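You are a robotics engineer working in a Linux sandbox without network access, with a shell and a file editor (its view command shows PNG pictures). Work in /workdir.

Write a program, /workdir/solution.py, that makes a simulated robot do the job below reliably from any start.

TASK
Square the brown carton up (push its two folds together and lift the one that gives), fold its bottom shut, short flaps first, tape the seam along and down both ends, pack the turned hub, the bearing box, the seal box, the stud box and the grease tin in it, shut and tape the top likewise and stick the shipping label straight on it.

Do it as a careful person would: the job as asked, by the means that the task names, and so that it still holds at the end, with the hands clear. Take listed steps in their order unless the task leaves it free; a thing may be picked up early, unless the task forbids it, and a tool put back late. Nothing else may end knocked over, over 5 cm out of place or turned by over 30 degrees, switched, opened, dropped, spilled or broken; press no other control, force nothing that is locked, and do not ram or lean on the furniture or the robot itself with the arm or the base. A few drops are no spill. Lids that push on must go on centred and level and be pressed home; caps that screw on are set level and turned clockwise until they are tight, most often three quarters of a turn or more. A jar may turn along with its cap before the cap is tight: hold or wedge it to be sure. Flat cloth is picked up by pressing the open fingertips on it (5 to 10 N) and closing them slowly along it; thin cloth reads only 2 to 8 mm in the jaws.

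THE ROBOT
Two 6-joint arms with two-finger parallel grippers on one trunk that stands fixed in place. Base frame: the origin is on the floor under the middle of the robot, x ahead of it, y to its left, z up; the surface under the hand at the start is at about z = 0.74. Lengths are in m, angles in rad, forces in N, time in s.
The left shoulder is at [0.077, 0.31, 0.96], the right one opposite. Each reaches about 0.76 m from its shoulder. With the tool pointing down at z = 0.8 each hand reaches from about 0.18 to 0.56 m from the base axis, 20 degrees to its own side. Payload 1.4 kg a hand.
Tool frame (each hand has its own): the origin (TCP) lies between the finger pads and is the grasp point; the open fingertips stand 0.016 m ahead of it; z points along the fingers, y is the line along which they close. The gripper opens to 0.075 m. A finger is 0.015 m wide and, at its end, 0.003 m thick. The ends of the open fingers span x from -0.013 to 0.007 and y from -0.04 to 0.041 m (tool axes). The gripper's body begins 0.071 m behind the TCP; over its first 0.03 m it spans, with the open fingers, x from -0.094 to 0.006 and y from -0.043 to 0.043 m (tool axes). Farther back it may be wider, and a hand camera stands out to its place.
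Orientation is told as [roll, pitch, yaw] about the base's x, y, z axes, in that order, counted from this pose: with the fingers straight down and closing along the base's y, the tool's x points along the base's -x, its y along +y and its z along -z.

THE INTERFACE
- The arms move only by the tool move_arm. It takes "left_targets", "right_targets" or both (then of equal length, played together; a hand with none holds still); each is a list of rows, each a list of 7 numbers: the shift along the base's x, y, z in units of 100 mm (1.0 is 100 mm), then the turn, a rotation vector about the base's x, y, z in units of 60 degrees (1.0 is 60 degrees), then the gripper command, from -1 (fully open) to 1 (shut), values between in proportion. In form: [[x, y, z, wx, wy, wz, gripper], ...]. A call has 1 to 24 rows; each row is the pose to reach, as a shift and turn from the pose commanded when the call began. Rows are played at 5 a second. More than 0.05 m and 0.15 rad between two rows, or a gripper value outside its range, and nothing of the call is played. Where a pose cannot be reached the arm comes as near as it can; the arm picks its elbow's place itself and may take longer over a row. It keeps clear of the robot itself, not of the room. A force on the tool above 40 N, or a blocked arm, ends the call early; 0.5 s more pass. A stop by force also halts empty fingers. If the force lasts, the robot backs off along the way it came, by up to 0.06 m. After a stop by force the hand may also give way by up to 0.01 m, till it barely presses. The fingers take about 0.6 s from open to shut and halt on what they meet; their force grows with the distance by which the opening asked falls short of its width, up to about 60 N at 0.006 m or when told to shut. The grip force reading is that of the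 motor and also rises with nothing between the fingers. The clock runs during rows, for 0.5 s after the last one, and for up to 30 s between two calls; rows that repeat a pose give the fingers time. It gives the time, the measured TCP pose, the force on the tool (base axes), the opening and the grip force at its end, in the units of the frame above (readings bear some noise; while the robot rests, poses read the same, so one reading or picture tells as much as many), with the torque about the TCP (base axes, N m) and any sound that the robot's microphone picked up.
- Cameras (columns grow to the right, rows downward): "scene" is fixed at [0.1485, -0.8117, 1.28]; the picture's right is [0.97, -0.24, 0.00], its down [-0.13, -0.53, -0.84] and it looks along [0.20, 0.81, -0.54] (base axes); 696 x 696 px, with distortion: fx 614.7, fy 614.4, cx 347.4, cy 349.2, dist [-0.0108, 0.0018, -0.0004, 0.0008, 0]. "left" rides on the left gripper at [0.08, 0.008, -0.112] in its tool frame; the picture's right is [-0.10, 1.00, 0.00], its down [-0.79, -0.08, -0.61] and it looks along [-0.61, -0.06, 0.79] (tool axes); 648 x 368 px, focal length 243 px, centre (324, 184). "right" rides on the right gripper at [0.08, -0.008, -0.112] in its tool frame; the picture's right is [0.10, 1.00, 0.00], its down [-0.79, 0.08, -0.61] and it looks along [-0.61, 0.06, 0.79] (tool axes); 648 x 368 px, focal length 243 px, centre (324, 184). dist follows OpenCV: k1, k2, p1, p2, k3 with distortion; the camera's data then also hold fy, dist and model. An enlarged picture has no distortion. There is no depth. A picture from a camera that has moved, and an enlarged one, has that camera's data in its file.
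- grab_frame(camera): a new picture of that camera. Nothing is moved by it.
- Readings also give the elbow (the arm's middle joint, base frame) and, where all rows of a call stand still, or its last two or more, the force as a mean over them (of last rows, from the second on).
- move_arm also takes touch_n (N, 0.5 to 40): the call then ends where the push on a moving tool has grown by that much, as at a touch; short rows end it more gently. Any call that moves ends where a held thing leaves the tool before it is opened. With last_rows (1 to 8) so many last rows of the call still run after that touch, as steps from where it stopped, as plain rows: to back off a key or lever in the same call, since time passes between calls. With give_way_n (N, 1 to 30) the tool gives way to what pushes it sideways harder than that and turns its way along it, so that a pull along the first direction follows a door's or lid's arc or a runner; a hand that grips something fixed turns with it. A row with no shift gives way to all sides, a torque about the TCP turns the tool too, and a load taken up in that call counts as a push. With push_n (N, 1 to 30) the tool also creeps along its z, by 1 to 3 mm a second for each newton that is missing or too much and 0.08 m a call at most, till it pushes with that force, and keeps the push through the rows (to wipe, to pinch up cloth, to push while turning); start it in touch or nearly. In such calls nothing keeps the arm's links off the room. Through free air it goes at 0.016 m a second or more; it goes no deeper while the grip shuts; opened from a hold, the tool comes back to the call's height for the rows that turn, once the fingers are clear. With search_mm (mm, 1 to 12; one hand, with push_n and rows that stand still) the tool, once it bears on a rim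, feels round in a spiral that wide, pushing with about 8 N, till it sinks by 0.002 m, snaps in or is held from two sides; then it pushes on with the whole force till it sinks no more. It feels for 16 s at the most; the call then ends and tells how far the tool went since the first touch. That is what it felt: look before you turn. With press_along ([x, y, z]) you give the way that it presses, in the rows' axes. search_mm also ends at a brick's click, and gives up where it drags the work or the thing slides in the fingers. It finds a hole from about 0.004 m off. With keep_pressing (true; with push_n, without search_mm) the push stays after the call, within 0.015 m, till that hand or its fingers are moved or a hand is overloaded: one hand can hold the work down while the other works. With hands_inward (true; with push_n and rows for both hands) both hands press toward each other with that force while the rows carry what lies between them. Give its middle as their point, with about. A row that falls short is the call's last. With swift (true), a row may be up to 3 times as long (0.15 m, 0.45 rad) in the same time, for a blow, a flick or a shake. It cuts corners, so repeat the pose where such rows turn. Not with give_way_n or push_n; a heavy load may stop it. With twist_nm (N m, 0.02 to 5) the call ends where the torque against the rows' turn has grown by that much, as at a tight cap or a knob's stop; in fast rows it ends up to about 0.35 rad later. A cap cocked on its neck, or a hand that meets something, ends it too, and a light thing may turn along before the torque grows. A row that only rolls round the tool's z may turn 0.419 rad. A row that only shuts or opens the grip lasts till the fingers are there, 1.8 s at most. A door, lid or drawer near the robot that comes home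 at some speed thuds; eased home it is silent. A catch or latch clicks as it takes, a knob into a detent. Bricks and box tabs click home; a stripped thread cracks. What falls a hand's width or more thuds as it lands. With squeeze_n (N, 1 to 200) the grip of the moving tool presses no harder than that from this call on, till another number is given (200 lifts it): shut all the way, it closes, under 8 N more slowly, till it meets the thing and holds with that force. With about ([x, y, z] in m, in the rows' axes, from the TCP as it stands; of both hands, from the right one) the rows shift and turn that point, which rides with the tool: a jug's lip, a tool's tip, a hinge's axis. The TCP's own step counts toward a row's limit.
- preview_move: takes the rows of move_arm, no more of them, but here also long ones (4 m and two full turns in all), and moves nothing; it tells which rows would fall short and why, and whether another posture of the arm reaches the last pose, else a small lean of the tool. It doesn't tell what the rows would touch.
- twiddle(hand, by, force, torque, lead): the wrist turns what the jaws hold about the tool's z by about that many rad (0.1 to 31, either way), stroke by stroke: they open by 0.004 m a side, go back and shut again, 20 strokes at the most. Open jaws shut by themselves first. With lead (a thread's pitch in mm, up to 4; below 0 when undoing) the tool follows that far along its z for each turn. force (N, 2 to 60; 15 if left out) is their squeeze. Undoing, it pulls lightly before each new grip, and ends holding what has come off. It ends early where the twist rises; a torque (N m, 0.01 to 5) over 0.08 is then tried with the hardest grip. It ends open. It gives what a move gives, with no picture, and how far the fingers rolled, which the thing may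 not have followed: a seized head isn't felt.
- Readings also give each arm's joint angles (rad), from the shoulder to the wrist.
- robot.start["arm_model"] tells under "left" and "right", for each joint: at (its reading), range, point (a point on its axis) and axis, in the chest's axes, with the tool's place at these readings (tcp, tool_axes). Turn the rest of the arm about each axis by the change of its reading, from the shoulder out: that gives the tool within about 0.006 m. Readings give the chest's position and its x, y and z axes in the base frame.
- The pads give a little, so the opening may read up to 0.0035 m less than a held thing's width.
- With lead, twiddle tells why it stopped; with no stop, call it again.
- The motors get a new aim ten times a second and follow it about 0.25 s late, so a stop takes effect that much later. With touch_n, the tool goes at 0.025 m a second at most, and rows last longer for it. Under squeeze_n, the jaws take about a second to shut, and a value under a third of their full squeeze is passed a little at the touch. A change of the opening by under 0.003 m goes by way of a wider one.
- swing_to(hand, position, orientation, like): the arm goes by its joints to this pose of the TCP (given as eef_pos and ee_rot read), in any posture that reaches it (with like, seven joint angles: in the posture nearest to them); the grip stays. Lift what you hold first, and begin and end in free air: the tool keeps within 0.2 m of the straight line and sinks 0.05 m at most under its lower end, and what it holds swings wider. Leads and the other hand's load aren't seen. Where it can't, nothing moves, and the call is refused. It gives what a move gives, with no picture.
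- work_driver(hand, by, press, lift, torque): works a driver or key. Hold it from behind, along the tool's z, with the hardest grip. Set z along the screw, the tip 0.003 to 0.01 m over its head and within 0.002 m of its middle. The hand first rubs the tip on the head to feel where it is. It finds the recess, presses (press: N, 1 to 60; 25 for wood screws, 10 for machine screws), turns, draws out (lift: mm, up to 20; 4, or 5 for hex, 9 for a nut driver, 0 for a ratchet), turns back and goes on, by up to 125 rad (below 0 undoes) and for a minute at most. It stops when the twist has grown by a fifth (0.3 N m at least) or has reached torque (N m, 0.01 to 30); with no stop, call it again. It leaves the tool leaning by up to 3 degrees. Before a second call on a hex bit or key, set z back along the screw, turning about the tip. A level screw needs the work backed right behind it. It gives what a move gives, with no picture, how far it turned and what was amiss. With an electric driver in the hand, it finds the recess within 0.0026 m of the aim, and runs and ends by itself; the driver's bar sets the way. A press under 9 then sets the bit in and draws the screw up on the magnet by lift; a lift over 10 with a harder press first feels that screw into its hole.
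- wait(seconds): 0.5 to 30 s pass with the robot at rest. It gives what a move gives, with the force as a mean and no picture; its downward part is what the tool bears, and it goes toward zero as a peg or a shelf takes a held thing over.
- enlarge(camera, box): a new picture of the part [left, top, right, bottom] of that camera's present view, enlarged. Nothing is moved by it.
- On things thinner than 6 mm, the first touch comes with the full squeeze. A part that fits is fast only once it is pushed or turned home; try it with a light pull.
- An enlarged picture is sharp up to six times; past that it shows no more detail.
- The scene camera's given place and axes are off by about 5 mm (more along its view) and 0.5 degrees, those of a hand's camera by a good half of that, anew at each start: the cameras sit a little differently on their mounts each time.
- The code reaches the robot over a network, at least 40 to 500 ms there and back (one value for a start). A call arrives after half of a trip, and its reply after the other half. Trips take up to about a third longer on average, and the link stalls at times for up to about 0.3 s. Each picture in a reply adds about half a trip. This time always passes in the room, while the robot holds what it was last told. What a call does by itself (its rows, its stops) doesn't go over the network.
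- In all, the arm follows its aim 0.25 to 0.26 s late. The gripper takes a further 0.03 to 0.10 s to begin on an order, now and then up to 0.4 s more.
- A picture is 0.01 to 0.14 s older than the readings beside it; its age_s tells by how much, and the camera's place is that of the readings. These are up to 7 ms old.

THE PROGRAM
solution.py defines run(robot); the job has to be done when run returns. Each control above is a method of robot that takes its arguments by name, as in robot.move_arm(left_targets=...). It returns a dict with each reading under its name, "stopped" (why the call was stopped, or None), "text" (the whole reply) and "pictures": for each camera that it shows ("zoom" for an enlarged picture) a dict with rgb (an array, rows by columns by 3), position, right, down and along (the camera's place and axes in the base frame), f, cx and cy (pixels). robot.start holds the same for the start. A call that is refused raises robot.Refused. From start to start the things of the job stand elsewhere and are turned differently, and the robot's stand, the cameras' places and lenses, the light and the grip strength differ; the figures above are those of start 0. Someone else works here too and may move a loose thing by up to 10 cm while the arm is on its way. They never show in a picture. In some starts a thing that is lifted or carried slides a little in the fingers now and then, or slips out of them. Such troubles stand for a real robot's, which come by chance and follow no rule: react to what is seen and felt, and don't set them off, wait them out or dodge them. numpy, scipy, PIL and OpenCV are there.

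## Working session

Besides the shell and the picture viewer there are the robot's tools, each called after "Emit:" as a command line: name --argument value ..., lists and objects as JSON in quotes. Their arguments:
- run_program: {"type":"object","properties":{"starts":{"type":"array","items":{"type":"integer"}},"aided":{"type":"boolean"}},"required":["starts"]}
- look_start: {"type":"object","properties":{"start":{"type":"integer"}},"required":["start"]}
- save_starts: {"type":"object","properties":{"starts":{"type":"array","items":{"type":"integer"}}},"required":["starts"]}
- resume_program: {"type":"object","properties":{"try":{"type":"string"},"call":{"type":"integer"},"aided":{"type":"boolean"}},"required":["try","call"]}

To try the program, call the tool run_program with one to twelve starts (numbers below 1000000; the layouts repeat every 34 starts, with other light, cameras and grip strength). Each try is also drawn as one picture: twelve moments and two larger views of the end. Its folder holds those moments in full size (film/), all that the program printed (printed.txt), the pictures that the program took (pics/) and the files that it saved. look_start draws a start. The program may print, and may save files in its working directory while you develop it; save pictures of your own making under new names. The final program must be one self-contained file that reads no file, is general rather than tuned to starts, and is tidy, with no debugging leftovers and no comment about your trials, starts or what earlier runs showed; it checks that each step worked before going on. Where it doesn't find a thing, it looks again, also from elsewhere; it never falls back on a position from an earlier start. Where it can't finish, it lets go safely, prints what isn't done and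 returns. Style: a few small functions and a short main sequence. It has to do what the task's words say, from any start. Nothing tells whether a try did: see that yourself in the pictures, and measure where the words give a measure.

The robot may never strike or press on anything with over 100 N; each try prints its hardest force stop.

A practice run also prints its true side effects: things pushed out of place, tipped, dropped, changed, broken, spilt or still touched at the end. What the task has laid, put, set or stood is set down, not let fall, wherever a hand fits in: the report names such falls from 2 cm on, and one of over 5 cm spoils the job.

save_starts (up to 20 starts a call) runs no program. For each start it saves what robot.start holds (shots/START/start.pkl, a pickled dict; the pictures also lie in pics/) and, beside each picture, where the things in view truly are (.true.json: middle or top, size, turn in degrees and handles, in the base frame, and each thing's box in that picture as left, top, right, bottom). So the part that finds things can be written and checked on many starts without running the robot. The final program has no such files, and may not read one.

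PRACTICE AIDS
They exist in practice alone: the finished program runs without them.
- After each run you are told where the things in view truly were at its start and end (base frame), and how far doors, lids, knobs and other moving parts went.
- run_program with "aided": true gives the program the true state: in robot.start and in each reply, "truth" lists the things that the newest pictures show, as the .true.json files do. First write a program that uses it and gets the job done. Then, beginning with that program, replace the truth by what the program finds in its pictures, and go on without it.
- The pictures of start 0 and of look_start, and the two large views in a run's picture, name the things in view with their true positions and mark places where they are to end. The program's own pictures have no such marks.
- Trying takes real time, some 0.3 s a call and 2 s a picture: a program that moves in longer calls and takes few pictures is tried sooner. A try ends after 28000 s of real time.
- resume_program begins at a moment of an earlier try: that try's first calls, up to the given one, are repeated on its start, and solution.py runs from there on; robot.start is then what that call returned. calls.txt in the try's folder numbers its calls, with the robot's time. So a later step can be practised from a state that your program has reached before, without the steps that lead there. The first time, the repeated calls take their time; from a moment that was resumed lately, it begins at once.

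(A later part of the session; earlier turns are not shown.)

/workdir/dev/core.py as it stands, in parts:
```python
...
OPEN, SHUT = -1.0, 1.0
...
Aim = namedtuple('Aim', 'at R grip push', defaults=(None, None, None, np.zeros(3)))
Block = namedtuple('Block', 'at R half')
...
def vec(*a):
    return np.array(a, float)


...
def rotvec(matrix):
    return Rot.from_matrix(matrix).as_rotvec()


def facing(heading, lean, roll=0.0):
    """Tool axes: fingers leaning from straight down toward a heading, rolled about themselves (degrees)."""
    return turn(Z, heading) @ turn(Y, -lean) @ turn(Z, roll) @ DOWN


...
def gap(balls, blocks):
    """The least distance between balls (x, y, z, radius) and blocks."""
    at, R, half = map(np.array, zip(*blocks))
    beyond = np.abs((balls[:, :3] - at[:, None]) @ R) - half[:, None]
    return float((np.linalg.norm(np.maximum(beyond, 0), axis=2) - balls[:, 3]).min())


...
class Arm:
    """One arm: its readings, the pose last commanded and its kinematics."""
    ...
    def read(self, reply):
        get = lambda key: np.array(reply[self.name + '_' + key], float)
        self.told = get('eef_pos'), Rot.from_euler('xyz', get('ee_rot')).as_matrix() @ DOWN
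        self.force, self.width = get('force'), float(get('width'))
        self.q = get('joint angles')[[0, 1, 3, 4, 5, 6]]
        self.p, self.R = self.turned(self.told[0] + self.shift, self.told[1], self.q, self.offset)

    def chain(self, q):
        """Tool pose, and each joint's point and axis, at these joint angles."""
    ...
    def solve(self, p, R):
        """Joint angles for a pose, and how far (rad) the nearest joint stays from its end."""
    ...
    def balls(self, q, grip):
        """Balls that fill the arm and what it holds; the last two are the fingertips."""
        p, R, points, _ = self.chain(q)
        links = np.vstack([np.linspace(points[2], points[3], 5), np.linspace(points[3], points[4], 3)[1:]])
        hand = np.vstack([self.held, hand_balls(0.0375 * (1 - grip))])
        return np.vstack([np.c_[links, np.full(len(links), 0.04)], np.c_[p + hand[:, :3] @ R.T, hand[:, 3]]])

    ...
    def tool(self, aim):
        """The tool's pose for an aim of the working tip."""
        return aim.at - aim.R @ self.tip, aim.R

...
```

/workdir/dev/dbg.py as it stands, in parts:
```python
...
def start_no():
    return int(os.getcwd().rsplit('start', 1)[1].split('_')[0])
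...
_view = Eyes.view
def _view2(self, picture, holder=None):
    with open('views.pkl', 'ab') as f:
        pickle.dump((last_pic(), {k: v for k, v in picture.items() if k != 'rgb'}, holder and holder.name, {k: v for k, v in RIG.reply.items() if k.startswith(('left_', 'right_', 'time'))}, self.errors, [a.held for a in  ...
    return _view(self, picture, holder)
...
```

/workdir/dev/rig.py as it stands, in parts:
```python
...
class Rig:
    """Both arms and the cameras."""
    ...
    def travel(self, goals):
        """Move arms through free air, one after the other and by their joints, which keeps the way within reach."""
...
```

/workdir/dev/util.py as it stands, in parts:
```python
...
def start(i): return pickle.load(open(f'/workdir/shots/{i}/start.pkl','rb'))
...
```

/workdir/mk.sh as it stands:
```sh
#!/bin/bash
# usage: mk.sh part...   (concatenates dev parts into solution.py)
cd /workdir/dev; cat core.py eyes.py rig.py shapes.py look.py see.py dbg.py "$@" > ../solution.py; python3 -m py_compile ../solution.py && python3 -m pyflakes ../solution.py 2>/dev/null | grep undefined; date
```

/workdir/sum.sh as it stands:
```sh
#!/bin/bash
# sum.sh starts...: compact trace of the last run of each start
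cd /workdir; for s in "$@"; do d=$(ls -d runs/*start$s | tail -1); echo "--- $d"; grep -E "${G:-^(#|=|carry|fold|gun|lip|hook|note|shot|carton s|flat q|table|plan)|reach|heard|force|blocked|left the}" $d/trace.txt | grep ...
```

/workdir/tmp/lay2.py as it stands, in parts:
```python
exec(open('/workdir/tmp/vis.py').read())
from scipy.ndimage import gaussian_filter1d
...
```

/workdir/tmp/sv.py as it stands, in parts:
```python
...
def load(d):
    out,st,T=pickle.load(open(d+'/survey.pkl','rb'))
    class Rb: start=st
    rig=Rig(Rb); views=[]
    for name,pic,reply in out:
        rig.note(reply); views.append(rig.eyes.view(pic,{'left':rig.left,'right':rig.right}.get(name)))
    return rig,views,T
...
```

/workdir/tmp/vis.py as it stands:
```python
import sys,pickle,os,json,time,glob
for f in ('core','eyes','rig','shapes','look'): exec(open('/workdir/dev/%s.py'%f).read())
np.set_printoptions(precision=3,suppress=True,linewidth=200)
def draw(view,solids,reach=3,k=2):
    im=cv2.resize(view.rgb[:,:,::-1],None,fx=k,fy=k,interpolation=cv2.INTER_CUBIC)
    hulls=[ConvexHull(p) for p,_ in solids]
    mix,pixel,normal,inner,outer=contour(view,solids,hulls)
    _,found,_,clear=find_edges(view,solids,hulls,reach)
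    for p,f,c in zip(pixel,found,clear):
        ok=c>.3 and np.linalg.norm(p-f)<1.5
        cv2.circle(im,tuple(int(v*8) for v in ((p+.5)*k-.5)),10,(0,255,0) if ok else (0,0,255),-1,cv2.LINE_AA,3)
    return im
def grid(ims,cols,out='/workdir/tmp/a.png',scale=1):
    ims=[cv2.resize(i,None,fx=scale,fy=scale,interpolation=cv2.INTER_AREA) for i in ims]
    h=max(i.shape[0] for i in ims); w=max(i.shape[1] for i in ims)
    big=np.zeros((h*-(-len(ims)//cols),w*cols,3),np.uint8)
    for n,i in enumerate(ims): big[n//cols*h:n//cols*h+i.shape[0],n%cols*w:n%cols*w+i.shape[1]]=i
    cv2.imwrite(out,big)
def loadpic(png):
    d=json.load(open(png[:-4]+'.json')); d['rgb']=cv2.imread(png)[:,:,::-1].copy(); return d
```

Emit:
run_program --starts '[59,41]' --aided true

```text
start 59: the program crashed; ended at 188 s after 115 calls; force stops 0; side effects: none; picture: runs/048_start59/film.png
truly, at the start (base frame, m): brown carton middle [0.458, -0.148, 0.742], turned -90.0 degrees; turned hub middle [0.463, 0.252, 0.755], turned 162.0 degrees; brown carton inside top [0.418, -0.148, 0.818], turned -90.0 degrees; bearing box middle [0.614, 0.219, 0.75], turned 138.0 degrees; seal box middle [0.363, 0.161, 0.751], turned 166.0 degrees; stud box middle [0.463, 0.052, 0.754], turned -57.0 degrees; grease tin middle [0.339, 0.003, 0.753], turned -130.0 degrees; shipping label middle [0.604, 0.104, 0.815], turned -95.0 degrees; brown carton back bottom flap middle [0.375, -0.299, 0.751], turned to 0.0 degrees (shut 90.0, open 0.0); brown carton front bottom flap middle [0.374, -0.149, 0.742], turned to 0.0 degrees (shut 90.0, open 0.0); brown carton left bottom flap middle [0.377, -0.118, 0.748], turned to 0.0 degrees (shut 90.0, open 0.0); brown carton back wall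 middle [0.459, -0.298, 0.751], turned to 178.0 degrees (shut 90.0, open 0.0); brown carton right bottom flap middle [0.379, -0.329, 0.744], turned to -0.0 degrees (shut 90.0, open 0.0); brown carton left wall middle [0.457, -0.118, 0.748], turned to 2.0 degrees (shut 90.0, open 0.0); brown carton right wall middle [0.459, -0.328, 0.744], turned to 2.0 degrees (shut 90.0, open 0.0); brown carton back top flap middle [0.542, -0.297, 0.751], turned to 0.0 degrees (shut 90.0, open 0.0)
truly, at the end (base frame, m): brown carton middle [0.387, 0.027, 0.77], turned -99.0 degrees; turned hub middle [0.463, 0.252, 0.755], turned 162.0 degrees; brown carton inside top [0.35, 0.016, 0.847], turned -99.0 degrees; bearing box middle [0.614, 0.219, 0.75], turned 138.0 degrees; seal box middle [0.363, 0.161, 0.751], turned 166.0 degrees; stud box middle [0.46, 0.076, 0.754], turned -61.0 degrees; shipping label middle [0.604, 0.104, 0.815], turned -95.0 degrees; brown carton back bottom flap middle [0.302, -0.03, 0.912], turned to -0.1 degrees (shut 90.0, open 0.0); brown carton back wall middle [0.385, -0.041, 0.907], turned to 104.7 degrees (shut 90.0, open 0.0); brown carton back top flap middle [0.468, -0.054, 0.907], turned to -6.0 degrees (shut 90.0, open 0.0); brown carton right bottom flap middle [0.291, -0.098, 0.821], turned to 1.3 degrees (shut 90.0, open 0.0); brown carton left bottom flap middle [0.323, 0.107, 0.866], turned to -0.3 degrees (shut 90.0, open 0.0); brown carton right wall middle [0.37, -0.111, 0.816], turned to 75.3 degrees (shut 90.0, open 0.0); brown carton left wall middle [0.402, 0.096, 0.861], turned to 75.3 degrees (shut 90.0, open 0.0); brown carton right top flap middle [0.449, -0.121, 0.812], turned to 0.7 degrees (shut 90.0, open 0.0); brown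 carton left top flap middle [0.48, 0.078, 0.854], turned to 10.5 degrees (shut 90.0, open 0.0)
truly, parts that move: brown carton back bottom flap turns from 90 (shut) to 0 (open) degrees: 0 at the start, -0.2 to 0 on the way, -0.1 at the end; brown carton front bottom flap turns from 90 (shut) to 0 (open) degrees: 0 at the start, -0.1 to 1.1 on the way, 1.1 at the end; brown carton left bottom flap turns from 90 (shut) to 0 (open) degrees: 0 at the start, -1.4 to 1.2 on the way, -0.3 at the end; brown carton back wall turns from 90 (shut) to 0 (open) degrees: 178 at the start, 45 to 178 on the way, 104.7 at the end; brown carton right bottom flap turns from 90 (shut) to 0 (open) degrees: -0 at the start, -4.7 to 1.3 on the way, 1.3 at the end; brown carton left wall turns from 90 (shut) to 0 (open) degrees: 2 at the start, 2 to 83.2 on the way, 75.3 at the end; brown carton right wall turns from 90 (shut) to 0 (open) degrees: 2 at the start, 2 to 135 on the way, 75.3 at the end; brown carton back top flap turns from 90 (shut) to 0 (open) degrees: 0 at the start, -6 to 0 on the way, -6 at the end
Traceback (most recent call last):
  File "solution.py", line 1351, in run
    run_steps(robot,[('survey',lambda r:(survey(r),plan(r))),('square',lambda r:square(r,r.S0)),
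    ~~~~~~~~~^^^^^^^^^^^^^^^^^^^^^^^^^^^^^^^^^^^^^^^^^^^^^^^^^^^^^^^^^^^^^^^^^^^^^^^^^^^^^^^^^^^
  File "solution.py", line 1067, in run_steps
    step(rig)
    ~~~~^^^^^
  File "solution.py", line 1351, in <lambda>
    run_steps(robot,[('survey',lambda r:(survey(r),plan(r))),('square',lambda r:square(r,r.S0)),
                                                                                ~~~~~~^^^^^^^^
  File "solution.py", line 1192, in square
    until(rig, 'square the carton up', lambda: rig.carton.wall > 62, step, 9)
    ~~~~~^^^^^^^^^^^^^^^^^^^^^^^^^^^^^^^^^^^^^^^^^^^^^^^^^^^^^^^^^^^^^^^^^^^^
  File "solution.py", line 1094, in until
    step()
    ~~~~^^
  File "solution.py", line 1191, in step
    swing_open(rig)
    ~~~~~~~~~~^^^^^
  File "solution.py", line 1183, in swing_open
    see_carton(rig, *map(rig.carton.opened, (75, 45, 15) if gaping else (12, 2)))
    ~~~~~~~~~~^^^^^^^^^^^^^^^^^^^^^^^^^^^^^^^^^^^^^^^^^^^^^^^^^^^^^^^^^^^^^^^^^^^
  File "solution.py", line 916, in see_carton
    return note_carton(rig, seek(rig, 'carton', lambda views: find_carton(views, guesses), middle, rig.arms))
                            ~~~~^^^^^^^^^^^^^^^^^^^^^^^^^^^^^^^^^^^^^^^^^^^^^^^^^^^^^^^^^^^^^^^^^^^^^^^^^^^^
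  File "solution.py", line 903, in seek
    raise Stuck(f'the {what} is not to be seen')
<run_path>.Stuck: the carton is not to be seen

start 41: the program crashed; ended at 228 s after 161 calls; force stops 1, the hardest at 53 N; side effects: none; picture: runs/048_start41/film.png
truly, at the start (base frame, m): brown carton middle [0.45, -0.125, 0.742], turned -90.0 degrees; turned hub middle [0.49, 0.199, 0.755], turned 74.0 degrees; brown carton inside top [0.41, -0.125, 0.818], turned -90.0 degrees; bearing box middle [0.346, 0.024, 0.75], turned 169.0 degrees; seal box middle [0.321, 0.172, 0.751], turned 34.0 degrees; stud box middle [0.478, 0.04, 0.754], turned -144.0 degrees; grease tin middle [0.338, 0.253, 0.753], turned -25.0 degrees; shipping label middle [0.568, 0.11, 0.815], turned -90.0 degrees; brown carton left bottom flap middle [0.37, -0.095, 0.748], turned to 0.0 degrees (shut 90.0, open 0.0); brown carton front bottom flap middle [0.366, -0.125, 0.742], turned to 0.0 degrees (shut 90.0, open 0.0); brown carton back bottom flap middle [0.366, -0.275, 0.751], turned to 0.0 degrees (shut 90.0, open 0.0); brown carton left wall middle [0.45, -0.095, 0.748], turned to 2.0 degrees (shut 90.0, open 0.0); brown carton right bottom flap middle [0.37, -0.305, 0.744], turned to -0.0 degrees (shut 90.0, open 0.0); brown carton back wall middle [0.45, -0.275, 0.751], turned to 178.0 degrees (shut 90.0, open 0.0); brown carton right wall middle [0.45, -0.305, 0.744], turned to 2.0 degrees (shut 90.0, open 0.0); brown carton left top flap middle [0.53, -0.095, 0.748], turned to 0.0 degrees (shut 90.0, open 0.0)
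truly, at the end (base frame, m): brown carton middle [0.441, -0.148, 0.742], turned -94.0 degrees; turned hub middle [0.49, 0.199, 0.755], turned 74.0 degrees; brown carton inside top [0.401, -0.145, 0.818], turned -94.0 degrees; bearing box middle [0.346, 0.025, 0.75], turned 171.0 degrees; seal box middle [0.321, 0.172, 0.751], turned 34.0 degrees; stud box middle [0.479, 0.041, 0.754], turned -143.0 degrees; grease tin middle [0.338, 0.253, 0.753], turned -25.0 degrees; shipping label middle [0.568, 0.11, 0.815], turned -90.0 degrees; brown carton back wall middle [0.43, -0.297, 0.752], turned to 177.6 degrees (shut 90.0, open 0.0); brown carton right wall middle [0.428, -0.328, 0.745], turned to 2.4 degrees (shut 90.0, open 0.0); brown carton left wall middle [0.443, -0.118, 0.749], turned to 2.4 degrees (shut 90.0, open 0.0); brown carton left bottom flap middle [0.363, -0.112, 0.749], turned to 0.1 degrees (shut 90.0, open 0.0); brown carton back bottom flap middle [0.347, -0.291, 0.752], turned to 0.0 degrees (shut 90.0, open 0.0); brown carton right bottom flap middle [0.348, -0.322, 0.745], turned to 0.0 degrees (shut 90.0, open 0.0); brown carton front bottom flap middle [0.357, -0.142, 0.742], turned to 0.1 degrees (shut 90.0, open 0.0); brown carton back top flap middle [0.514, -0.303, 0.752], turned to 0.0 degrees (shut 90.0, open 0.0)
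truly, parts that move: brown carton left bottom flap turns from 90 (shut) to 0 (open) degrees: 0 at the start, 0 to 0.5 on the way, 0.1 at the end; brown carton front bottom flap turns from 90 (shut) to 0 (open) degrees: 0 at the start, -0.1 to 0.1 on the way, 0.1 at the end; brown carton back bottom flap turns from 90 (shut) to 0 (open) degrees: 0 at the start, 0 to 0 on the way, 0 at the end; brown carton left wall turns from 90 (shut) to 0 (open) degrees: 2 at the start, 2 to 28.1 on the way, 2.4 at the end; brown carton right bottom flap turns from 90 (shut) to 0 (open) degrees: -0 at the start, -0 to -0 on the way, 0 at the end; brown carton back wall turns from 90 (shut) to 0 (open) degrees: 178 at the start, 151.9 to 178 on the way, 177.6 at the end; brown carton right wall turns from 90 (shut) to 0 (open) degrees: 2 at the start, 2 to 28.1 on the way, 2.4 at the end; brown carton left top flap turns from 90 (shut) to 0 (open) degrees: 0 at the start, 0 to 0 on the way, 0 at the end
Traceback (most recent call last):
  File "solution.py", line 1351, in run
    run_steps(robot,[('survey',lambda r:(survey(r),plan(r))),('square',lambda r:square(r,r.S0)),
    ~~~~~~~~~^^^^^^^^^^^^^^^^^^^^^^^^^^^^^^^^^^^^^^^^^^^^^^^^^^^^^^^^^^^^^^^^^^^^^^^^^^^^^^^^^^^
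  File "solution.py", line 1067, in run_steps
    step(rig)
    ~~~~^^^^^
  File "solution.py", line 1351, in <lambda>
    run_steps(robot,[('survey',lambda r:(survey(r),plan(r))),('square',lambda r:square(r,r.S0)),
                                                                                ~~~~~~^^^^^^^^
  File "solution.py", line 1192, in square
    until(rig, 'square the carton up', lambda: rig.carton.wall > 62, step, 9)
    ~~~~~^^^^^^^^^^^^^^^^^^^^^^^^^^^^^^^^^^^^^^^^^^^^^^^^^^^^^^^^^^^^^^^^^^^^
  File "solution.py", line 1098, in until
    raise Stuck(f'could not {task}')
<run_path>.Stuck: could not square the carton up
```

```bash
cd /workdir; P=0 ./sum.sh 59 41; grep -n -B3 -A3 -i "force" runs/048_start41/trace.txt | head -20 | cut -c1-200
```

```text
--- runs/048_start59
flat q 0.98
## 021 0.458,-0.224,-90 w2 [0 0 0 0] err 1,0,0 
# red tape 0.492,-0.558,-8 
# shipping 0.607,0.106,-95 err 3,2,0
table [ 0.27 -0.95] [0.762 0.45 ]
# stud box 0.464,0.052,121 err 1,0,-2
# seal box 0.364,0.163,-14 err 1,2,-0
# bearing  0.617,0.220,48 err 3,1,-0
# grease t 0.339,0.003,-3 err 0,0,0
# turned h 0.465,0.255,-7 err 2,3,-0
===== square t=35.30 cpu 8 17:23:12
## 029 0.458,-0.225,-90 w2 [ 0  0 -1 -1] err 2,-1,0 
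## 039 0.422,-0.224,-91 w2 [ 0  0  1 -1] err 1,0,-0 
hook 23.0 pin 28.0 -16.0 0.06
## 045 0.421,-0.226,-91 w2 [ 1  0  1 -1] err 3,0,-0 
lip height -0.484413564315167 ((0.7445630541160946), (0.7405681717305886))
## 061 0.430,-0.229,-93 w2 [ 0  0  0 -1]  
shot 065 gape lw=28
## 071 0.430,-0.228,-92 w7 [ 0  0 -1 -1] err 3,0,-0 lw=7
hook 23.0 pin 38.0 -17.0 0.06
## 076 0.430,-0.228,-92 w7 [ 0  0 -1 -1] err 3,1,-0 lw=7
lip height -0.8248481215565873 ((0.7445630541160946), (0.7405681717305886))
## 086 0.441,-0.232,-94 w6 [ 0  0 -1 -1] err 2,0,-0 lw=6
shot 090 max 
R t123 at 414,-173,842 e 14,187,-72 d 0,1,0 F -3,0,0 w40.2 c198/1  left row 2 (row 2: the arm would meet the robot's body; short by 0.003 m and 0.017 
L t123 at 325,-167,744 e -6,0,-2 d 1,1,-1 F -2,2,14 w0.0 c71/11  left row 2 (row 2: the arm would meet the robot's body; short by 0.003 m and 0.017 ra
L t124 at 325,-167,744 e 24,-1,-60 d 0,0,0 F -2,2,14 w0.0 c70/3  left row 1 (row 1: the arm would meet the robot's body; short by 0.006 m and 0.0 rad)
carton sought q 0.41
L t128 at 342,-177,766 e 42,-397,-284 d 35,-35,-93 F 0,1,19 w73.7 c474/97  left row 1 (row 1: the arm would meet the robot's body; short by 0.029 m an
R t155 at 348,87,958 e 28,147,-72 d 2,-2,-7 F 3,3,2 w74.8 c165/9  right row 8 (row 8: joint 4 at its end (1 is at the shoulder); short by 0.011 m and 
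carton sought q 0.12
carton sought q 0.28
--- runs/048_start41
flat q 0.97
## 021 0.450,-0.203,-91 w2 [0 0 0 0] err 3,1,-1 
# red tape 0.481,-0.520,10 
# shipping 0.570,0.106,-90 err 2,-4,-0
table [ 0.27 -0.95] [0.702 0.45 ]
# stud box 0.480,0.037,35 err 2,-3,-1
# seal box 0.324,0.171,33 err 3,-1,-1
# bearing  0.348,0.023,78 err 2,-1,-1
# grease t 0.341,0.253,-12 err 3,0,0
# turned h 0.494,0.196,-9 err 4,-3,-0
===== square t=38.40 cpu 8 17:23:13
## 029 0.450,-0.204,-90 w2 [ 0 -1  0 -1] err 4,1,-0 
## 041 0.421,-0.204,-91 w2 [0 0 0 0] err 4,1,-1 
hook 23.0 pin 28.0 -16.0 0.03
## 047 0.420,-0.205,-91 w2 [ 0  0  1 -1] err 5,0,-1 
lip height -0.9943645433666548 ((0.7437851823812441), (0.7389648989223432))
## 061 0.430,-0.207,-92 w2 [ 1  1  1 -1]  
shot 065 gape lw=28
## 071 0.430,-0.207,-92 w8 [ 0  0  0 -1] err 5,0,0 lw=8
hook 23.0 pin 38.0 -17.0 -0.01
## 077 0.430,-0.207,-92 w8 [ 0  0  0 -1] err 5,1,0 lw=8
L t115 at 324,-148,744 e -6,0,-2 d 0,1,-1 F -2,1,12 w0.1 c79/9  left row 13 (row 13: the arm would meet the robot's body; short by 0.005 m and 0.017 
lip height -0.011750009196287436 ((0.7437851823812441), (0.7389648989223432))
## 088 0.441,-0.210,-94 w6 [ 0  0  0 -1] err 4,0,-0 lw=6
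L t118 at 324,-148,744 e -6,0,-2 d 0,0,0 F -1,0,12 w0.1 c72/10  left row 1 (row 1: the arm would meet the robot's body; short by 0.011 m and 0.035 ra
R t118 at 394,-412,745 e -7,-59,-71 d 0,0,0 F 0,1,-1 w40.1 c101/2  left row 1 (row 1: the arm would meet the robot's body; short by 0.011 m and 0.035 
shot 091 max lw=6
R t125 at 393,-396,742 e -13,-123,-127 d 0,1,0 F 2,-2,-1 w40.1 c179/1  left row 1 (row 1: the arm would meet the robot's body; short by 0.006 m and 0.
L t125 at 324,-148,744 e -6,0,-2 d 0,0,0 F -1,0,12 w0.1 c73/10  left row 1 (row 1: the arm would meet the robot's body; short by 0.006 m and 0.017 ra
L t127 at 324,-149,744 e 23,-2,-60 d 0,0,0 F 0,-1,10 w0.1 c66/4  left row 2 (row 2: the arm would meet the robot's body; short by 0.013 m and 0.0 rad)
## 098 0.441,-0.211,-94 w4 [ 0  0  0 -1] err 4,0,-0 lw=4
R t134 at 388,-375,747 e -46,-70,-53 d 18,12,-7 F -2,0,1 w0.0 c104/23 stopped in row 6 (right hand): the force on the tool passed its limit at 53 N (t
## 105 0.473,-0.205,-116 w4 [ 1  0  0 -1] err 5,1,0 
note square the carton up the carton has been moved
## 111 0.477,-0.209,-118 w5 [ 1  0 -1 -1] err 5,1,0 lw=4
## 122 0.429,-0.219,-105 w3 [ 1 -1  1  0] err 5,1,-0 lw=2
## 128 0.430,-0.219,-105 w3 [ 1 -1  1  0] err 5,1,-0 lw=2
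## 139 0.437,-0.222,-95 w3 [ 0  0  0 -1] err 4,0,-1 lw=2
## 145 0.437,-0.222,-95 w3 [0 0 0 0] err 4,1,-1 lw=2
## 156 0.441,-0.232,-95 w3 [ 0  0  0 -1] err 4,0,-0 lw=2
## 161 0.441,-0.232,-95 w3 [ 0  0  0 -1] err 4,1,-0 lw=2
## 173 0.435,-0.226,-95 w3 [ 0  0  0 -1] err 4,0,-0 lw=2
## 178 0.435,-0.226,-95 w3 [ 0  0  0 -1] err 4,0,0 lw=2
## 189 0.435,-0.227,-94 w3 [ 0  0  0 -1] err 4,0,-0 lw=2
97-carton q 0.84
98-## 098 0.441,-0.211,-94 w4 [ 0  0  0 -1] err 4,0,-0 lw=4
99-L t132 at 420,-42,755 e -31,34,-45 d -2,7,-7 F 2,-2,-2 w0.1 c70/12 
100:R t134 at 388,-375,747 e -46,-70,-53 d 18,12,-7 F -2,0,1 w0.0 c104/23 stopped in row 6 (right hand): the force on the tool passed its limit at 53 N (the readings are from after the stop); the comm
101-R t137 at 443,-315,786 e 9,-9,-14 d -4,-2,1 F 2,-2,-1 w0.0 c22/3 
102-carton q 0.84
103-## 105 0.473,-0.205,-116 w4 [ 1  0  0 -1] err 5,1,0 
```

View /workdir/runs/048_start59/film.png

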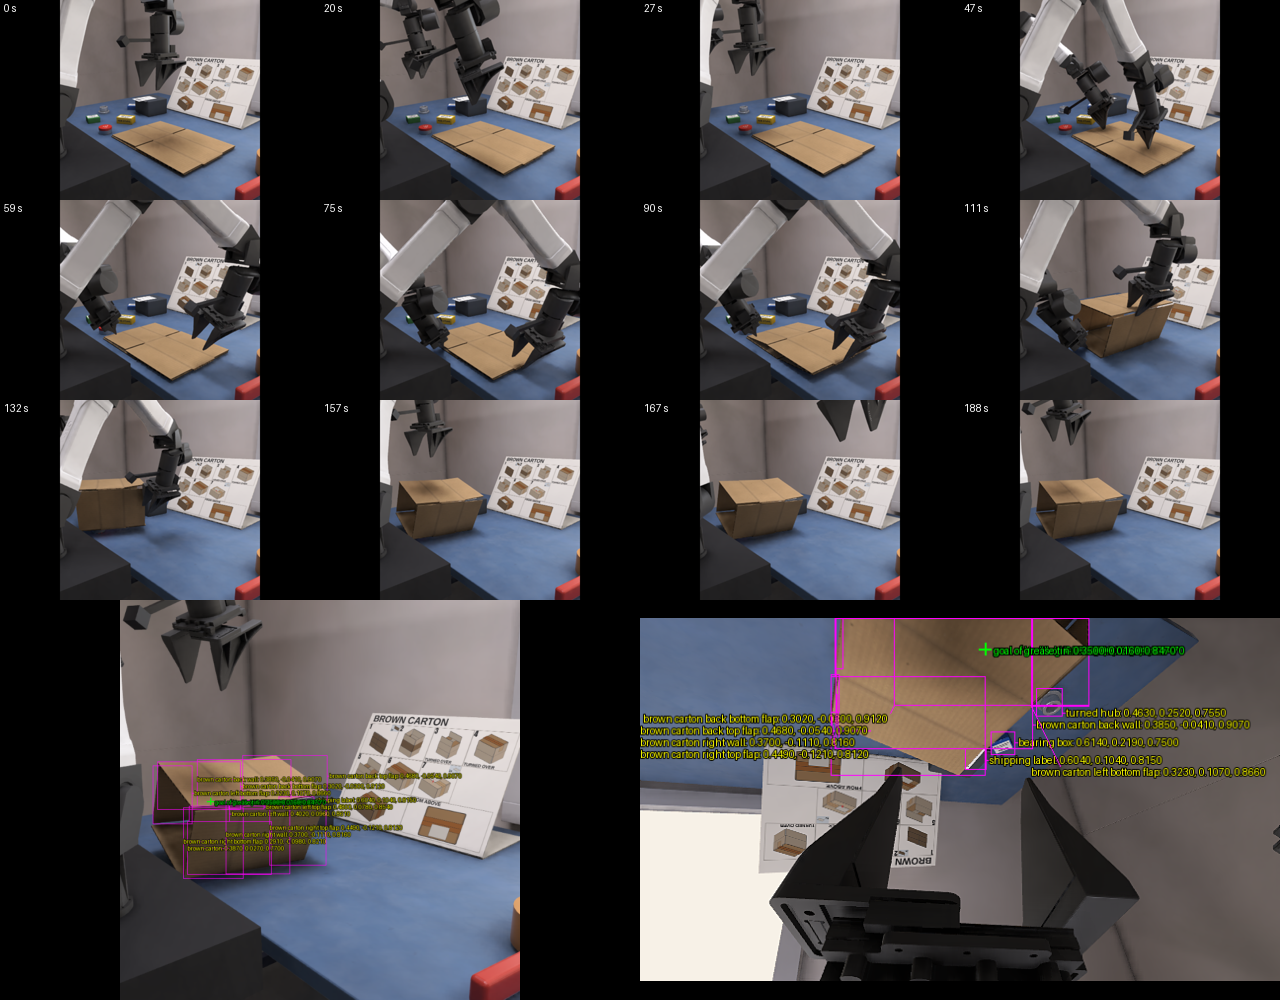

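```bash
cd /workdir && grep -n -A22 "^## 076" runs/048_start59/trace.txt | cut -c1-330; python3 - <<'E'
import pickle
s=pickle.load(open('/workdir/shots/25/start.pkl','rb'))
print([k for k in s]); print(s['text'][:1500])
E
```

```text
77:## 076 0.430,-0.228,-92 w7 [ 0  0 -1 -1] err 3,1,-0 lw=7
78-L t97 at 300,-166,762 e -1,0,2 d 0,0,0 F 0,-2,0 w0.0 c10/2 
79-R t97 at 392,-432,762 e 0,0,2 d 0,0,0 F 1,-1,1 w40.2 c4/1 
80-L t98 at 298,-166,760 e -2,0,0 d 0,0,0 F 0,2,0 w0.0 c10/3 
81-R t98 at 390,-431,760 e -1,1,0 d 0,0,0 F -1,1,1 w40.2 c3/1 
82-L t98 at 301,-167,759 e 0,-1,-1 d 0,0,0 F 0,1,-1 w0.0 c10/2 
83-R t98 at 392,-431,759 e 1,1,-1 d 0,0,0 F 0,0,0 w40.2 c3/1 
84-L t100 at 328,-167,754 e -1,0,-1 d 0,0,0 F -1,4,2 w0.0 c11/2 
85-R t100 at 394,-432,748 e 3,0,2 d 0,0,0 F 1,0,0 w40.2 c5/1 
86-L t105 at 324,-167,744 e -7,0,-3 d 1,1,-1 F -2,1,16 w0.0 c77/11 
87-lip height -0.8248481215565873 (np.float64(0.7445630541160946), np.float64(0.7405681717305886))
88-carton q 0.91
89-## 086 0.441,-0.232,-94 w6 [ 0  0 -1 -1] err 2,0,-0 lw=6
90-L t111 at 324,-167,744 e -6,0,-2 d 1,1,-1 F -3,3,16 w0.0 c69/10 
91-R t111 at 400,-314,869 e -4,0,2 d 0,1,0 F -3,-2,1 w40.2 c14/2 
92-L t115 at 325,-167,744 e -6,0,-2 d 1,1,-1 F -2,2,14 w0.0 c68/9 
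93-R t115 at 411,-161,842 e -5,-3,15 d 1,2,-1 F 0,-7,10 w40.1 c21/3 
94-shot 090 max 
95-R t123 at 414,-173,842 e 14,187,-72 d 0,1,0 F -3,0,0 w40.2 c198/1  left hand out of reach, approached as far as the arm can:row 2 (row 2: the arm would meet the robot's body; short by 0.003 m and 0.017 ra
96-L t123 at 325,-167,744 e -6,0,-2 d 1,1,-1 F -2,2,14 w0.0 c71/11  left hand out of reach, approached as far as the arm can:row 2 (row 2: the arm would meet the robot's body; short by 0.003 m and 0.017 ra
97-L t124 at 325,-167,744 e 24,-1,-60 d 0,0,0 F -2,2,14 w0.0 c70/3  left hand out of reach, approached as far as the arm can:row 1 (row 1: the arm would meet the robot's body; short by 0.006 m and 0.0 rad)
98-carton q 0.41
99-carton sought q 0.41
['stopped', 'text', 'time', 'left_eef_pos', 'left_ee_rot', 'left_force', 'left_moment', 'left_width', 'left_gripper_force', 'left_joint angles', 'left_elbow', 'right_eef_pos', 'right_ee_rot', 'right_force', 'right_moment', 'right_width', 'right_gripper_force', 'right_joint angles', 'right_elbow', 'chest position', 'chest axes', 'pictures', 'arm_model']
time: 0.0
left_eef_pos: [0.3364, 0.5139, 0.9559]
left_ee_rot: [0.023, -0.002, 0.004]
left_force: [-0.7, -0.4, 0.2]
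left_moment: [0.0, 0.0, -0.01]
left_width: 0.075
left_gripper_force: 0.0
left_joint angles: [-0.581, 0.429, 0.0, 1.396, 1.302, 1.588, -0.579]
left_elbow: [0.168, 0.3727, 1.2009]
right_eef_pos: [0.2997, -0.1481, 0.9849]
right_ee_rot: [0.005, 0.0, -0.002]
right_force: [0.1, -0.3, 1.1]
right_moment: [0.0, 0.0, 0.0]
right_width: 0.075
right_gripper_force: 0.1
right_joint angles: [0.489, 0.188, 0.0, 1.599, 1.353, 1.566, 0.492]
right_elbow: [0.1217, -0.2667, 1.2176]
chest position: [0.0, 0.0001, 0.96]
chest axes: [[1.0, 0.0, 0.0], [0.0, 1.0, 0.0], [0.0, 0.0, 1.0]]
```

```bash
cd /workdir && cat > dev/e_prev.py <<'E'


def run(robot):
    rig=Rig(robot); L,R=rig.arms; rs=np.random.RandomState(start_no()); out=[]
    arm=L if start_no()%2 else R
    other=R if arm is L else L
    rig.travel({other:Aim(other.shoulder+(.25,other.shoulder[1]*.8,.1),facing(0,10),OPEN),arm:Aim(vec(.36,0,1.0),facing(0,30),SHUT)})
    while len(out)<260:
        a=Aim(vec(rs.uniform(.2,.42),rs.uniform(-.3,.3),rs.uniform(.66,.9)),facing(rs.uniform(-100,100),rs.uniform(10,75),rs.uniform(-100,100)),SHUT)
        q,room=arm.solve(*arm.tool(a))
        if room<.05: continue
        g=gap(arm.balls(q,SHUT),[rig.blocks['bench']])
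        if not -.035<g<.03: continue
        up=a._replace(at=a.at+vec(.04,0,.14))
        if arm.solve(*arm.tool(up))[1]<.05: continue
        rows=[]
        for b in (up,a):
            p,Rm=arm.tool(b); rows.append([*((p-arm.sent[0])*10).tolist(),*(rotvec(Rm@arm.sent[1].T)/np.radians(60)).tolist(),1])
        try: t=robot.preview_move(**{arm.name+'_targets':rows})['text']
        except robot.Refused as e: t='REF '+str(e)
        out.append((arm.name,q,g,t))
    pickle.dump((out,robot.start),open('prev.pkl','wb'))
E
sed -i 's/^def _view2(self, picture, holder=None):/def _view2(self, picture, holder=None):/' dev/dbg.py; ./mk.sh e_prev.py
```

```text
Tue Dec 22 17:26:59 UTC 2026
```

Emit:
run_program --starts '[34,35]'

```text
start 34: the program ran to its end; ended at 118 s after 262 calls; force stops 0; side effects: none; picture: runs/049_start34/film.png
truly, at the start (base frame, m): brown carton middle [0.311, -0.149, 0.742], turned -84.0 degrees; turned hub middle [0.426, 0.008, 0.755], turned 162.0 degrees; brown carton inside top [0.272, -0.153, 0.818], turned -84.0 degrees; bearing box middle [0.262, 0.051, 0.75], turned 85.0 degrees; seal box middle [0.43, 0.104, 0.751], turned -66.0 degrees; stud box middle [0.301, 0.24, 0.754], turned -14.0 degrees; grease tin middle [0.476, 0.254, 0.753], turned 0.0 degrees; shipping label middle [0.532, 0.104, 0.815], turned -76.0 degrees; brown carton front top flap middle [0.395, -0.141, 0.742], turned to 0.0 degrees (shut 90.0, open 0.0); brown carton left wall middle [0.308, -0.119, 0.748], turned to 2.0 degrees (shut 90.0, open 0.0); brown carton left top flap middle [0.388, -0.111, 0.748], turned to 0.0 degrees (shut 90.0, open 0.0); brown carton back wall middle [0.327, -0.298, 0.751], turned to 178.0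 degrees (shut 90.0, open 0.0); brown carton back top flap middle [0.41, -0.29, 0.751], turned to 0.0 degrees (shut 90.0, open 0.0); brown carton left bottom flap middle [0.229, -0.128, 0.748], turned to 0.0 degrees (shut 90.0, open 0.0); brown carton front bottom flap middle [0.228, -0.158, 0.742], turned to 0.0 degrees (shut 90.0, open 0.0); brown carton right wall middle [0.33, -0.329, 0.744], turned to 2.0 degrees (shut 90.0, open 0.0)
truly, at the end (base frame, m): brown carton middle [0.311, -0.149, 0.742], turned -84.0 degrees; turned hub middle [0.426, 0.008, 0.755], turned 162.0 degrees; brown carton inside top [0.272, -0.153, 0.818], turned -84.0 degrees; bearing box middle [0.262, 0.051, 0.75], turned 85.0 degrees; seal box middle [0.43, 0.104, 0.751], turned -66.0 degrees; stud box middle [0.301, 0.24, 0.754], turned -14.0 degrees; grease tin middle [0.476, 0.254, 0.753], turned 0.0 degrees; shipping label middle [0.532, 0.104, 0.815], turned -76.0 degrees; brown carton left top flap middle [0.388, -0.111, 0.748], turned to 0.0 degrees (shut 90.0, open 0.0); brown carton left wall middle [0.308, -0.119, 0.748], turned to 2.0 degrees (shut 90.0, open 0.0); brown carton front top flap middle [0.395, -0.141, 0.742], turned to 0.0 degrees (shut 90.0, open 0.0); brown carton left bottom flap middle [0.229, -0.128, 0.748], turned to 0.0 degrees (shut 90.0, open 0.0); brown carton front bottom flap middle [0.228, -0.158, 0.742], turned to 0.0 degrees (shut 90.0, open 0.0); label feeder middle [0.564, 0.112, 0.777], turned -76.0 degrees; brown carton back top flap middle [0.41, -0.29, 0.751], turned to 0.0 degrees (shut 90.0, open 0.0); brown carton back wall middle [0.327, -0.298, 0.751], turned to 178.0 degrees (shut 90.0, open 0.0)
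truly, parts that move: brown carton front top flap turns from 90 (shut) to 0 (open) degrees: 0 at the start, 0 to 0 on the way, 0 at the end; brown carton left wall turns from 90 (shut) to 0 (open) degrees: 2 at the start, 2 to 2 on the way, 2 at the end; brown carton left top flap turns from 90 (shut) to 0 (open) degrees: 0 at the start, 0 to 0 on the way, 0 at the end; brown carton back wall turns from 90 (shut) to 0 (open) degrees: 178 at the start, 178 to 178 on the way, 178 at the end; brown carton back top flap turns from 90 (shut) to 0 (open) degrees: 0 at the start, 0 to 0 on the way, 0 at the end; brown carton left bottom flap turns from 90 (shut) to 0 (open) degrees: 0 at the start, 0 to 0 on the way, 0 at the end; brown carton front bottom flap turns from 90 (shut) to 0 (open) degrees: 0 at the start, 0 to 0 on the way, 0 at the end; brown carton right wall turns from 90 (shut) to 0 (open) degrees: 2 at the start, 2 to 2 on the way, 2 at the end

start 35: the program ran to its end; ended at 36 s after 262 calls; force stops 0; side effects: none; picture: runs/049_start35/film.png
truly, at the start (base frame, m): brown carton middle [0.422, -0.204, 0.742], turned -124.0 degrees; turned hub middle [0.276, 0.132, 0.755], turned -112.0 degrees; brown carton inside top [0.389, -0.181, 0.818], turned -124.0 degrees; bearing box middle [0.42, 0.119, 0.75], turned -180.0 degrees; seal box middle [0.285, 0.216, 0.751], turned 161.0 degrees; stud box middle [0.367, 0.0, 0.754], turned -52.0 degrees; grease tin middle [0.547, 0.185, 0.753], turned 9.0 degrees; shipping label middle [0.553, 0.052, 0.815], turned -78.0 degrees; brown carton left bottom flap middle [0.373, -0.134, 0.748], turned to 0.0 degrees (shut 90.0, open 0.0); brown carton front bottom flap middle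 [0.352, -0.157, 0.742], turned to 0.0 degrees (shut 90.0, open 0.0); brown carton left wall middle [0.439, -0.179, 0.748], turned to 2.0 degrees (shut 90.0, open 0.0); brown carton back bottom flap middle [0.268, -0.281, 0.751], turned to 0.0 degrees (shut 90.0, open 0.0); brown carton back wall middle [0.338, -0.328, 0.751], turned to 178.0 degrees (shut 90.0, open 0.0); brown carton left top flap middle [0.505, -0.224, 0.748], turned to 0.0 degrees (shut 90.0, open 0.0); brown carton front top flap middle [0.491, -0.251, 0.742], turned to 0.0 degrees (shut 90.0, open 0.0); brown carton right bottom flap middle [0.255, -0.308, 0.744], turned to -0.0 degrees (shut 90.0, open 0.0)
truly, at the end (base frame, m): brown carton middle [0.422, -0.204, 0.742], turned -124.0 degrees; turned hub middle [0.276, 0.132, 0.755], turned -112.0 degrees; brown carton inside top [0.389, -0.181, 0.818], turned -124.0 degrees; bearing box middle [0.42, 0.119, 0.75], turned -180.0 degrees; seal box middle [0.285, 0.216, 0.751], turned 161.0 degrees; stud box middle [0.367, 0.0, 0.754], turned -52.0 degrees; grease tin middle [0.547, 0.185, 0.753], turned 9.0 degrees; shipping label middle [0.553, 0.052, 0.815], turned -78.0 degrees; brown carton left bottom flap middle [0.373, -0.134, 0.748], turned to 0.0 degrees (shut 90.0, open 0.0); brown carton front bottom flap middle [0.352, -0.157, 0.742], turned to 0.0 degrees (shut 90.0, open 0.0); brown carton left wall middle [0.439, -0.179, 0.748], turned to 2.0 degrees (shut 90.0, open 0.0); label feeder middle [0.585, 0.059, 0.777], turned -78.0 degrees; red tape gun middle [0.484, -0.58, 0.769], turned -11.0 degrees; brown carton right top flap middle [0.387, -0.397, 0.744], turned to -0.0 degrees (shut 90.0, open 0.0); brown carton left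 top flap middle [0.505, -0.224, 0.748], turned to 0.0 degrees (shut 90.0, open 0.0); brown carton back top flap middle [0.407, -0.375, 0.751], turned to 0.0 degrees (shut 90.0, open 0.0)
truly, parts that move: brown carton left bottom flap turns from 90 (shut) to 0 (open) degrees: 0 at the start, 0 to 0 on the way, 0 at the end; brown carton front bottom flap turns from 90 (shut) to 0 (open) degrees: 0 at the start, 0 to 0 on the way, 0 at the end; brown carton left wall turns from 90 (shut) to 0 (open) degrees: 2 at the start, 2 to 2 on the way, 2 at the end; brown carton back bottom flap turns from 90 (shut) to 0 (open) degrees: 0 at the start, 0 to 0 on the way, 0 at the end; brown carton back wall turns from 90 (shut) to 0 (open) degrees: 178 at the start, 178 to 178 on the way, 178 at the end; brown carton left top flap turns from 90 (shut) to 0 (open) degrees: 0 at the start, 0 to 0 on the way, 0 at the end; brown carton front top flap turns from 90 (shut) to 0 (open) degrees: 0 at the start, 0 to 0 on the way, 0 at the end; brown carton right bottom flap turns from 90 (shut) to 0 (open) degrees: -0 at the start, -0 to -0 on the way, -0 at the end
```

```bash
cd /workdir && cat > tmp/prev.py <<'E'
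exec(open('/workdir/tmp/vis.py').read())
import re,collections
D=[]
for d in ('runs/049_start34','runs/049_start35'):
    out,st=pickle.load(open(d+'/prev.pkl','rb'))
    arm=Arm(out[0][0],st)
    print(collections.Counter(re.sub(r'[\d.]+','#',o[3])[:150] for o in out).most_common(5))
    for n,q,g,t in out:
        if 'row 1' in t and 'row 1:' in t: continue
        D.append((arm.balls(q,SHUT),'body' in t,g,arm.chain(q)))
y=np.array([d[1] for d in D]); g=np.array([d[2] for d in D])
for lo in np.arange(-.035,.03,.005): m=(g>=lo)&(g<lo+.005); print('%.3f'%lo,m.sum(),y[m].sum())
best=[]
for x in np.arange(.13,.2,.005):
  for z in np.arange(.82,.9,.005):
    b=[Block(vec(0,0,z-.15),np.eye(3),vec(x,.48,.15))]
    gg=np.array([gap(d[0],b) for d in D]); best.append(((y!=(gg<0)).sum(),x,z,gg[y].max(),gg[~y].min()))
print(np.array(sorted(best)[:5]))
E
python3 tmp/prev.py
```

```text
[('every row is in reach', 146), ("right hand would fall short: row # (row #: the arm would meet the robot's body; short by # m and # rad; no clear posture reaches the last pose from he", 105), ("right hand would fall short: row # (row #: the arm would meet the robot's body; short by # m and # rad; another posture of the arm reaches the last po", 5), ("right hand would fall short: row #, # (row #: the arm would meet the robot's body; short by # m and # rad; no clear posture reaches the last pose from", 2), ('right hand would fall short: row #, # (row #: joint # at its end (# is at the shoulder); short by # m and # rad; another posture of the arm reaches th', 1)]
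[('every row is in reach', 130), ("left hand would fall short: row # (row #: the arm would meet the robot's body; short by # m and # rad; no clear posture reaches the last pose from her", 123), ("left hand would fall short: row # (row #: the arm would meet the robot's body; short by # m and # rad; another posture of the arm reaches the last pos", 3), ('left hand would fall short: row # (row #: the arm would meet the other arm; short by # m and # rad; no clear posture reaches the last pose from here; ', 2), ("left hand would fall short: row #, # (row #: the arm would meet the robot's body; short by # m and # rad; another posture of the arm reaches the last ", 1)]
-0.035 15 15
-0.030 10 10
-0.025 10 10
-0.020 139 134
-0.015 29 19
-0.010 46 30
-0.005 27 7
0.000 37 8
0.005 37 0
0.010 33 0
0.015 42 2
0.020 45 1
0.025 44 0
[[39.     0.165  0.85   0.044 -0.007]
 [39.     0.165  0.855  0.04  -0.01 ]
 [40.     0.17   0.85   0.04  -0.012]
 [41.     0.16   0.85   0.045 -0.003]
 [41.     0.16   0.855  0.04  -0.005]]
```

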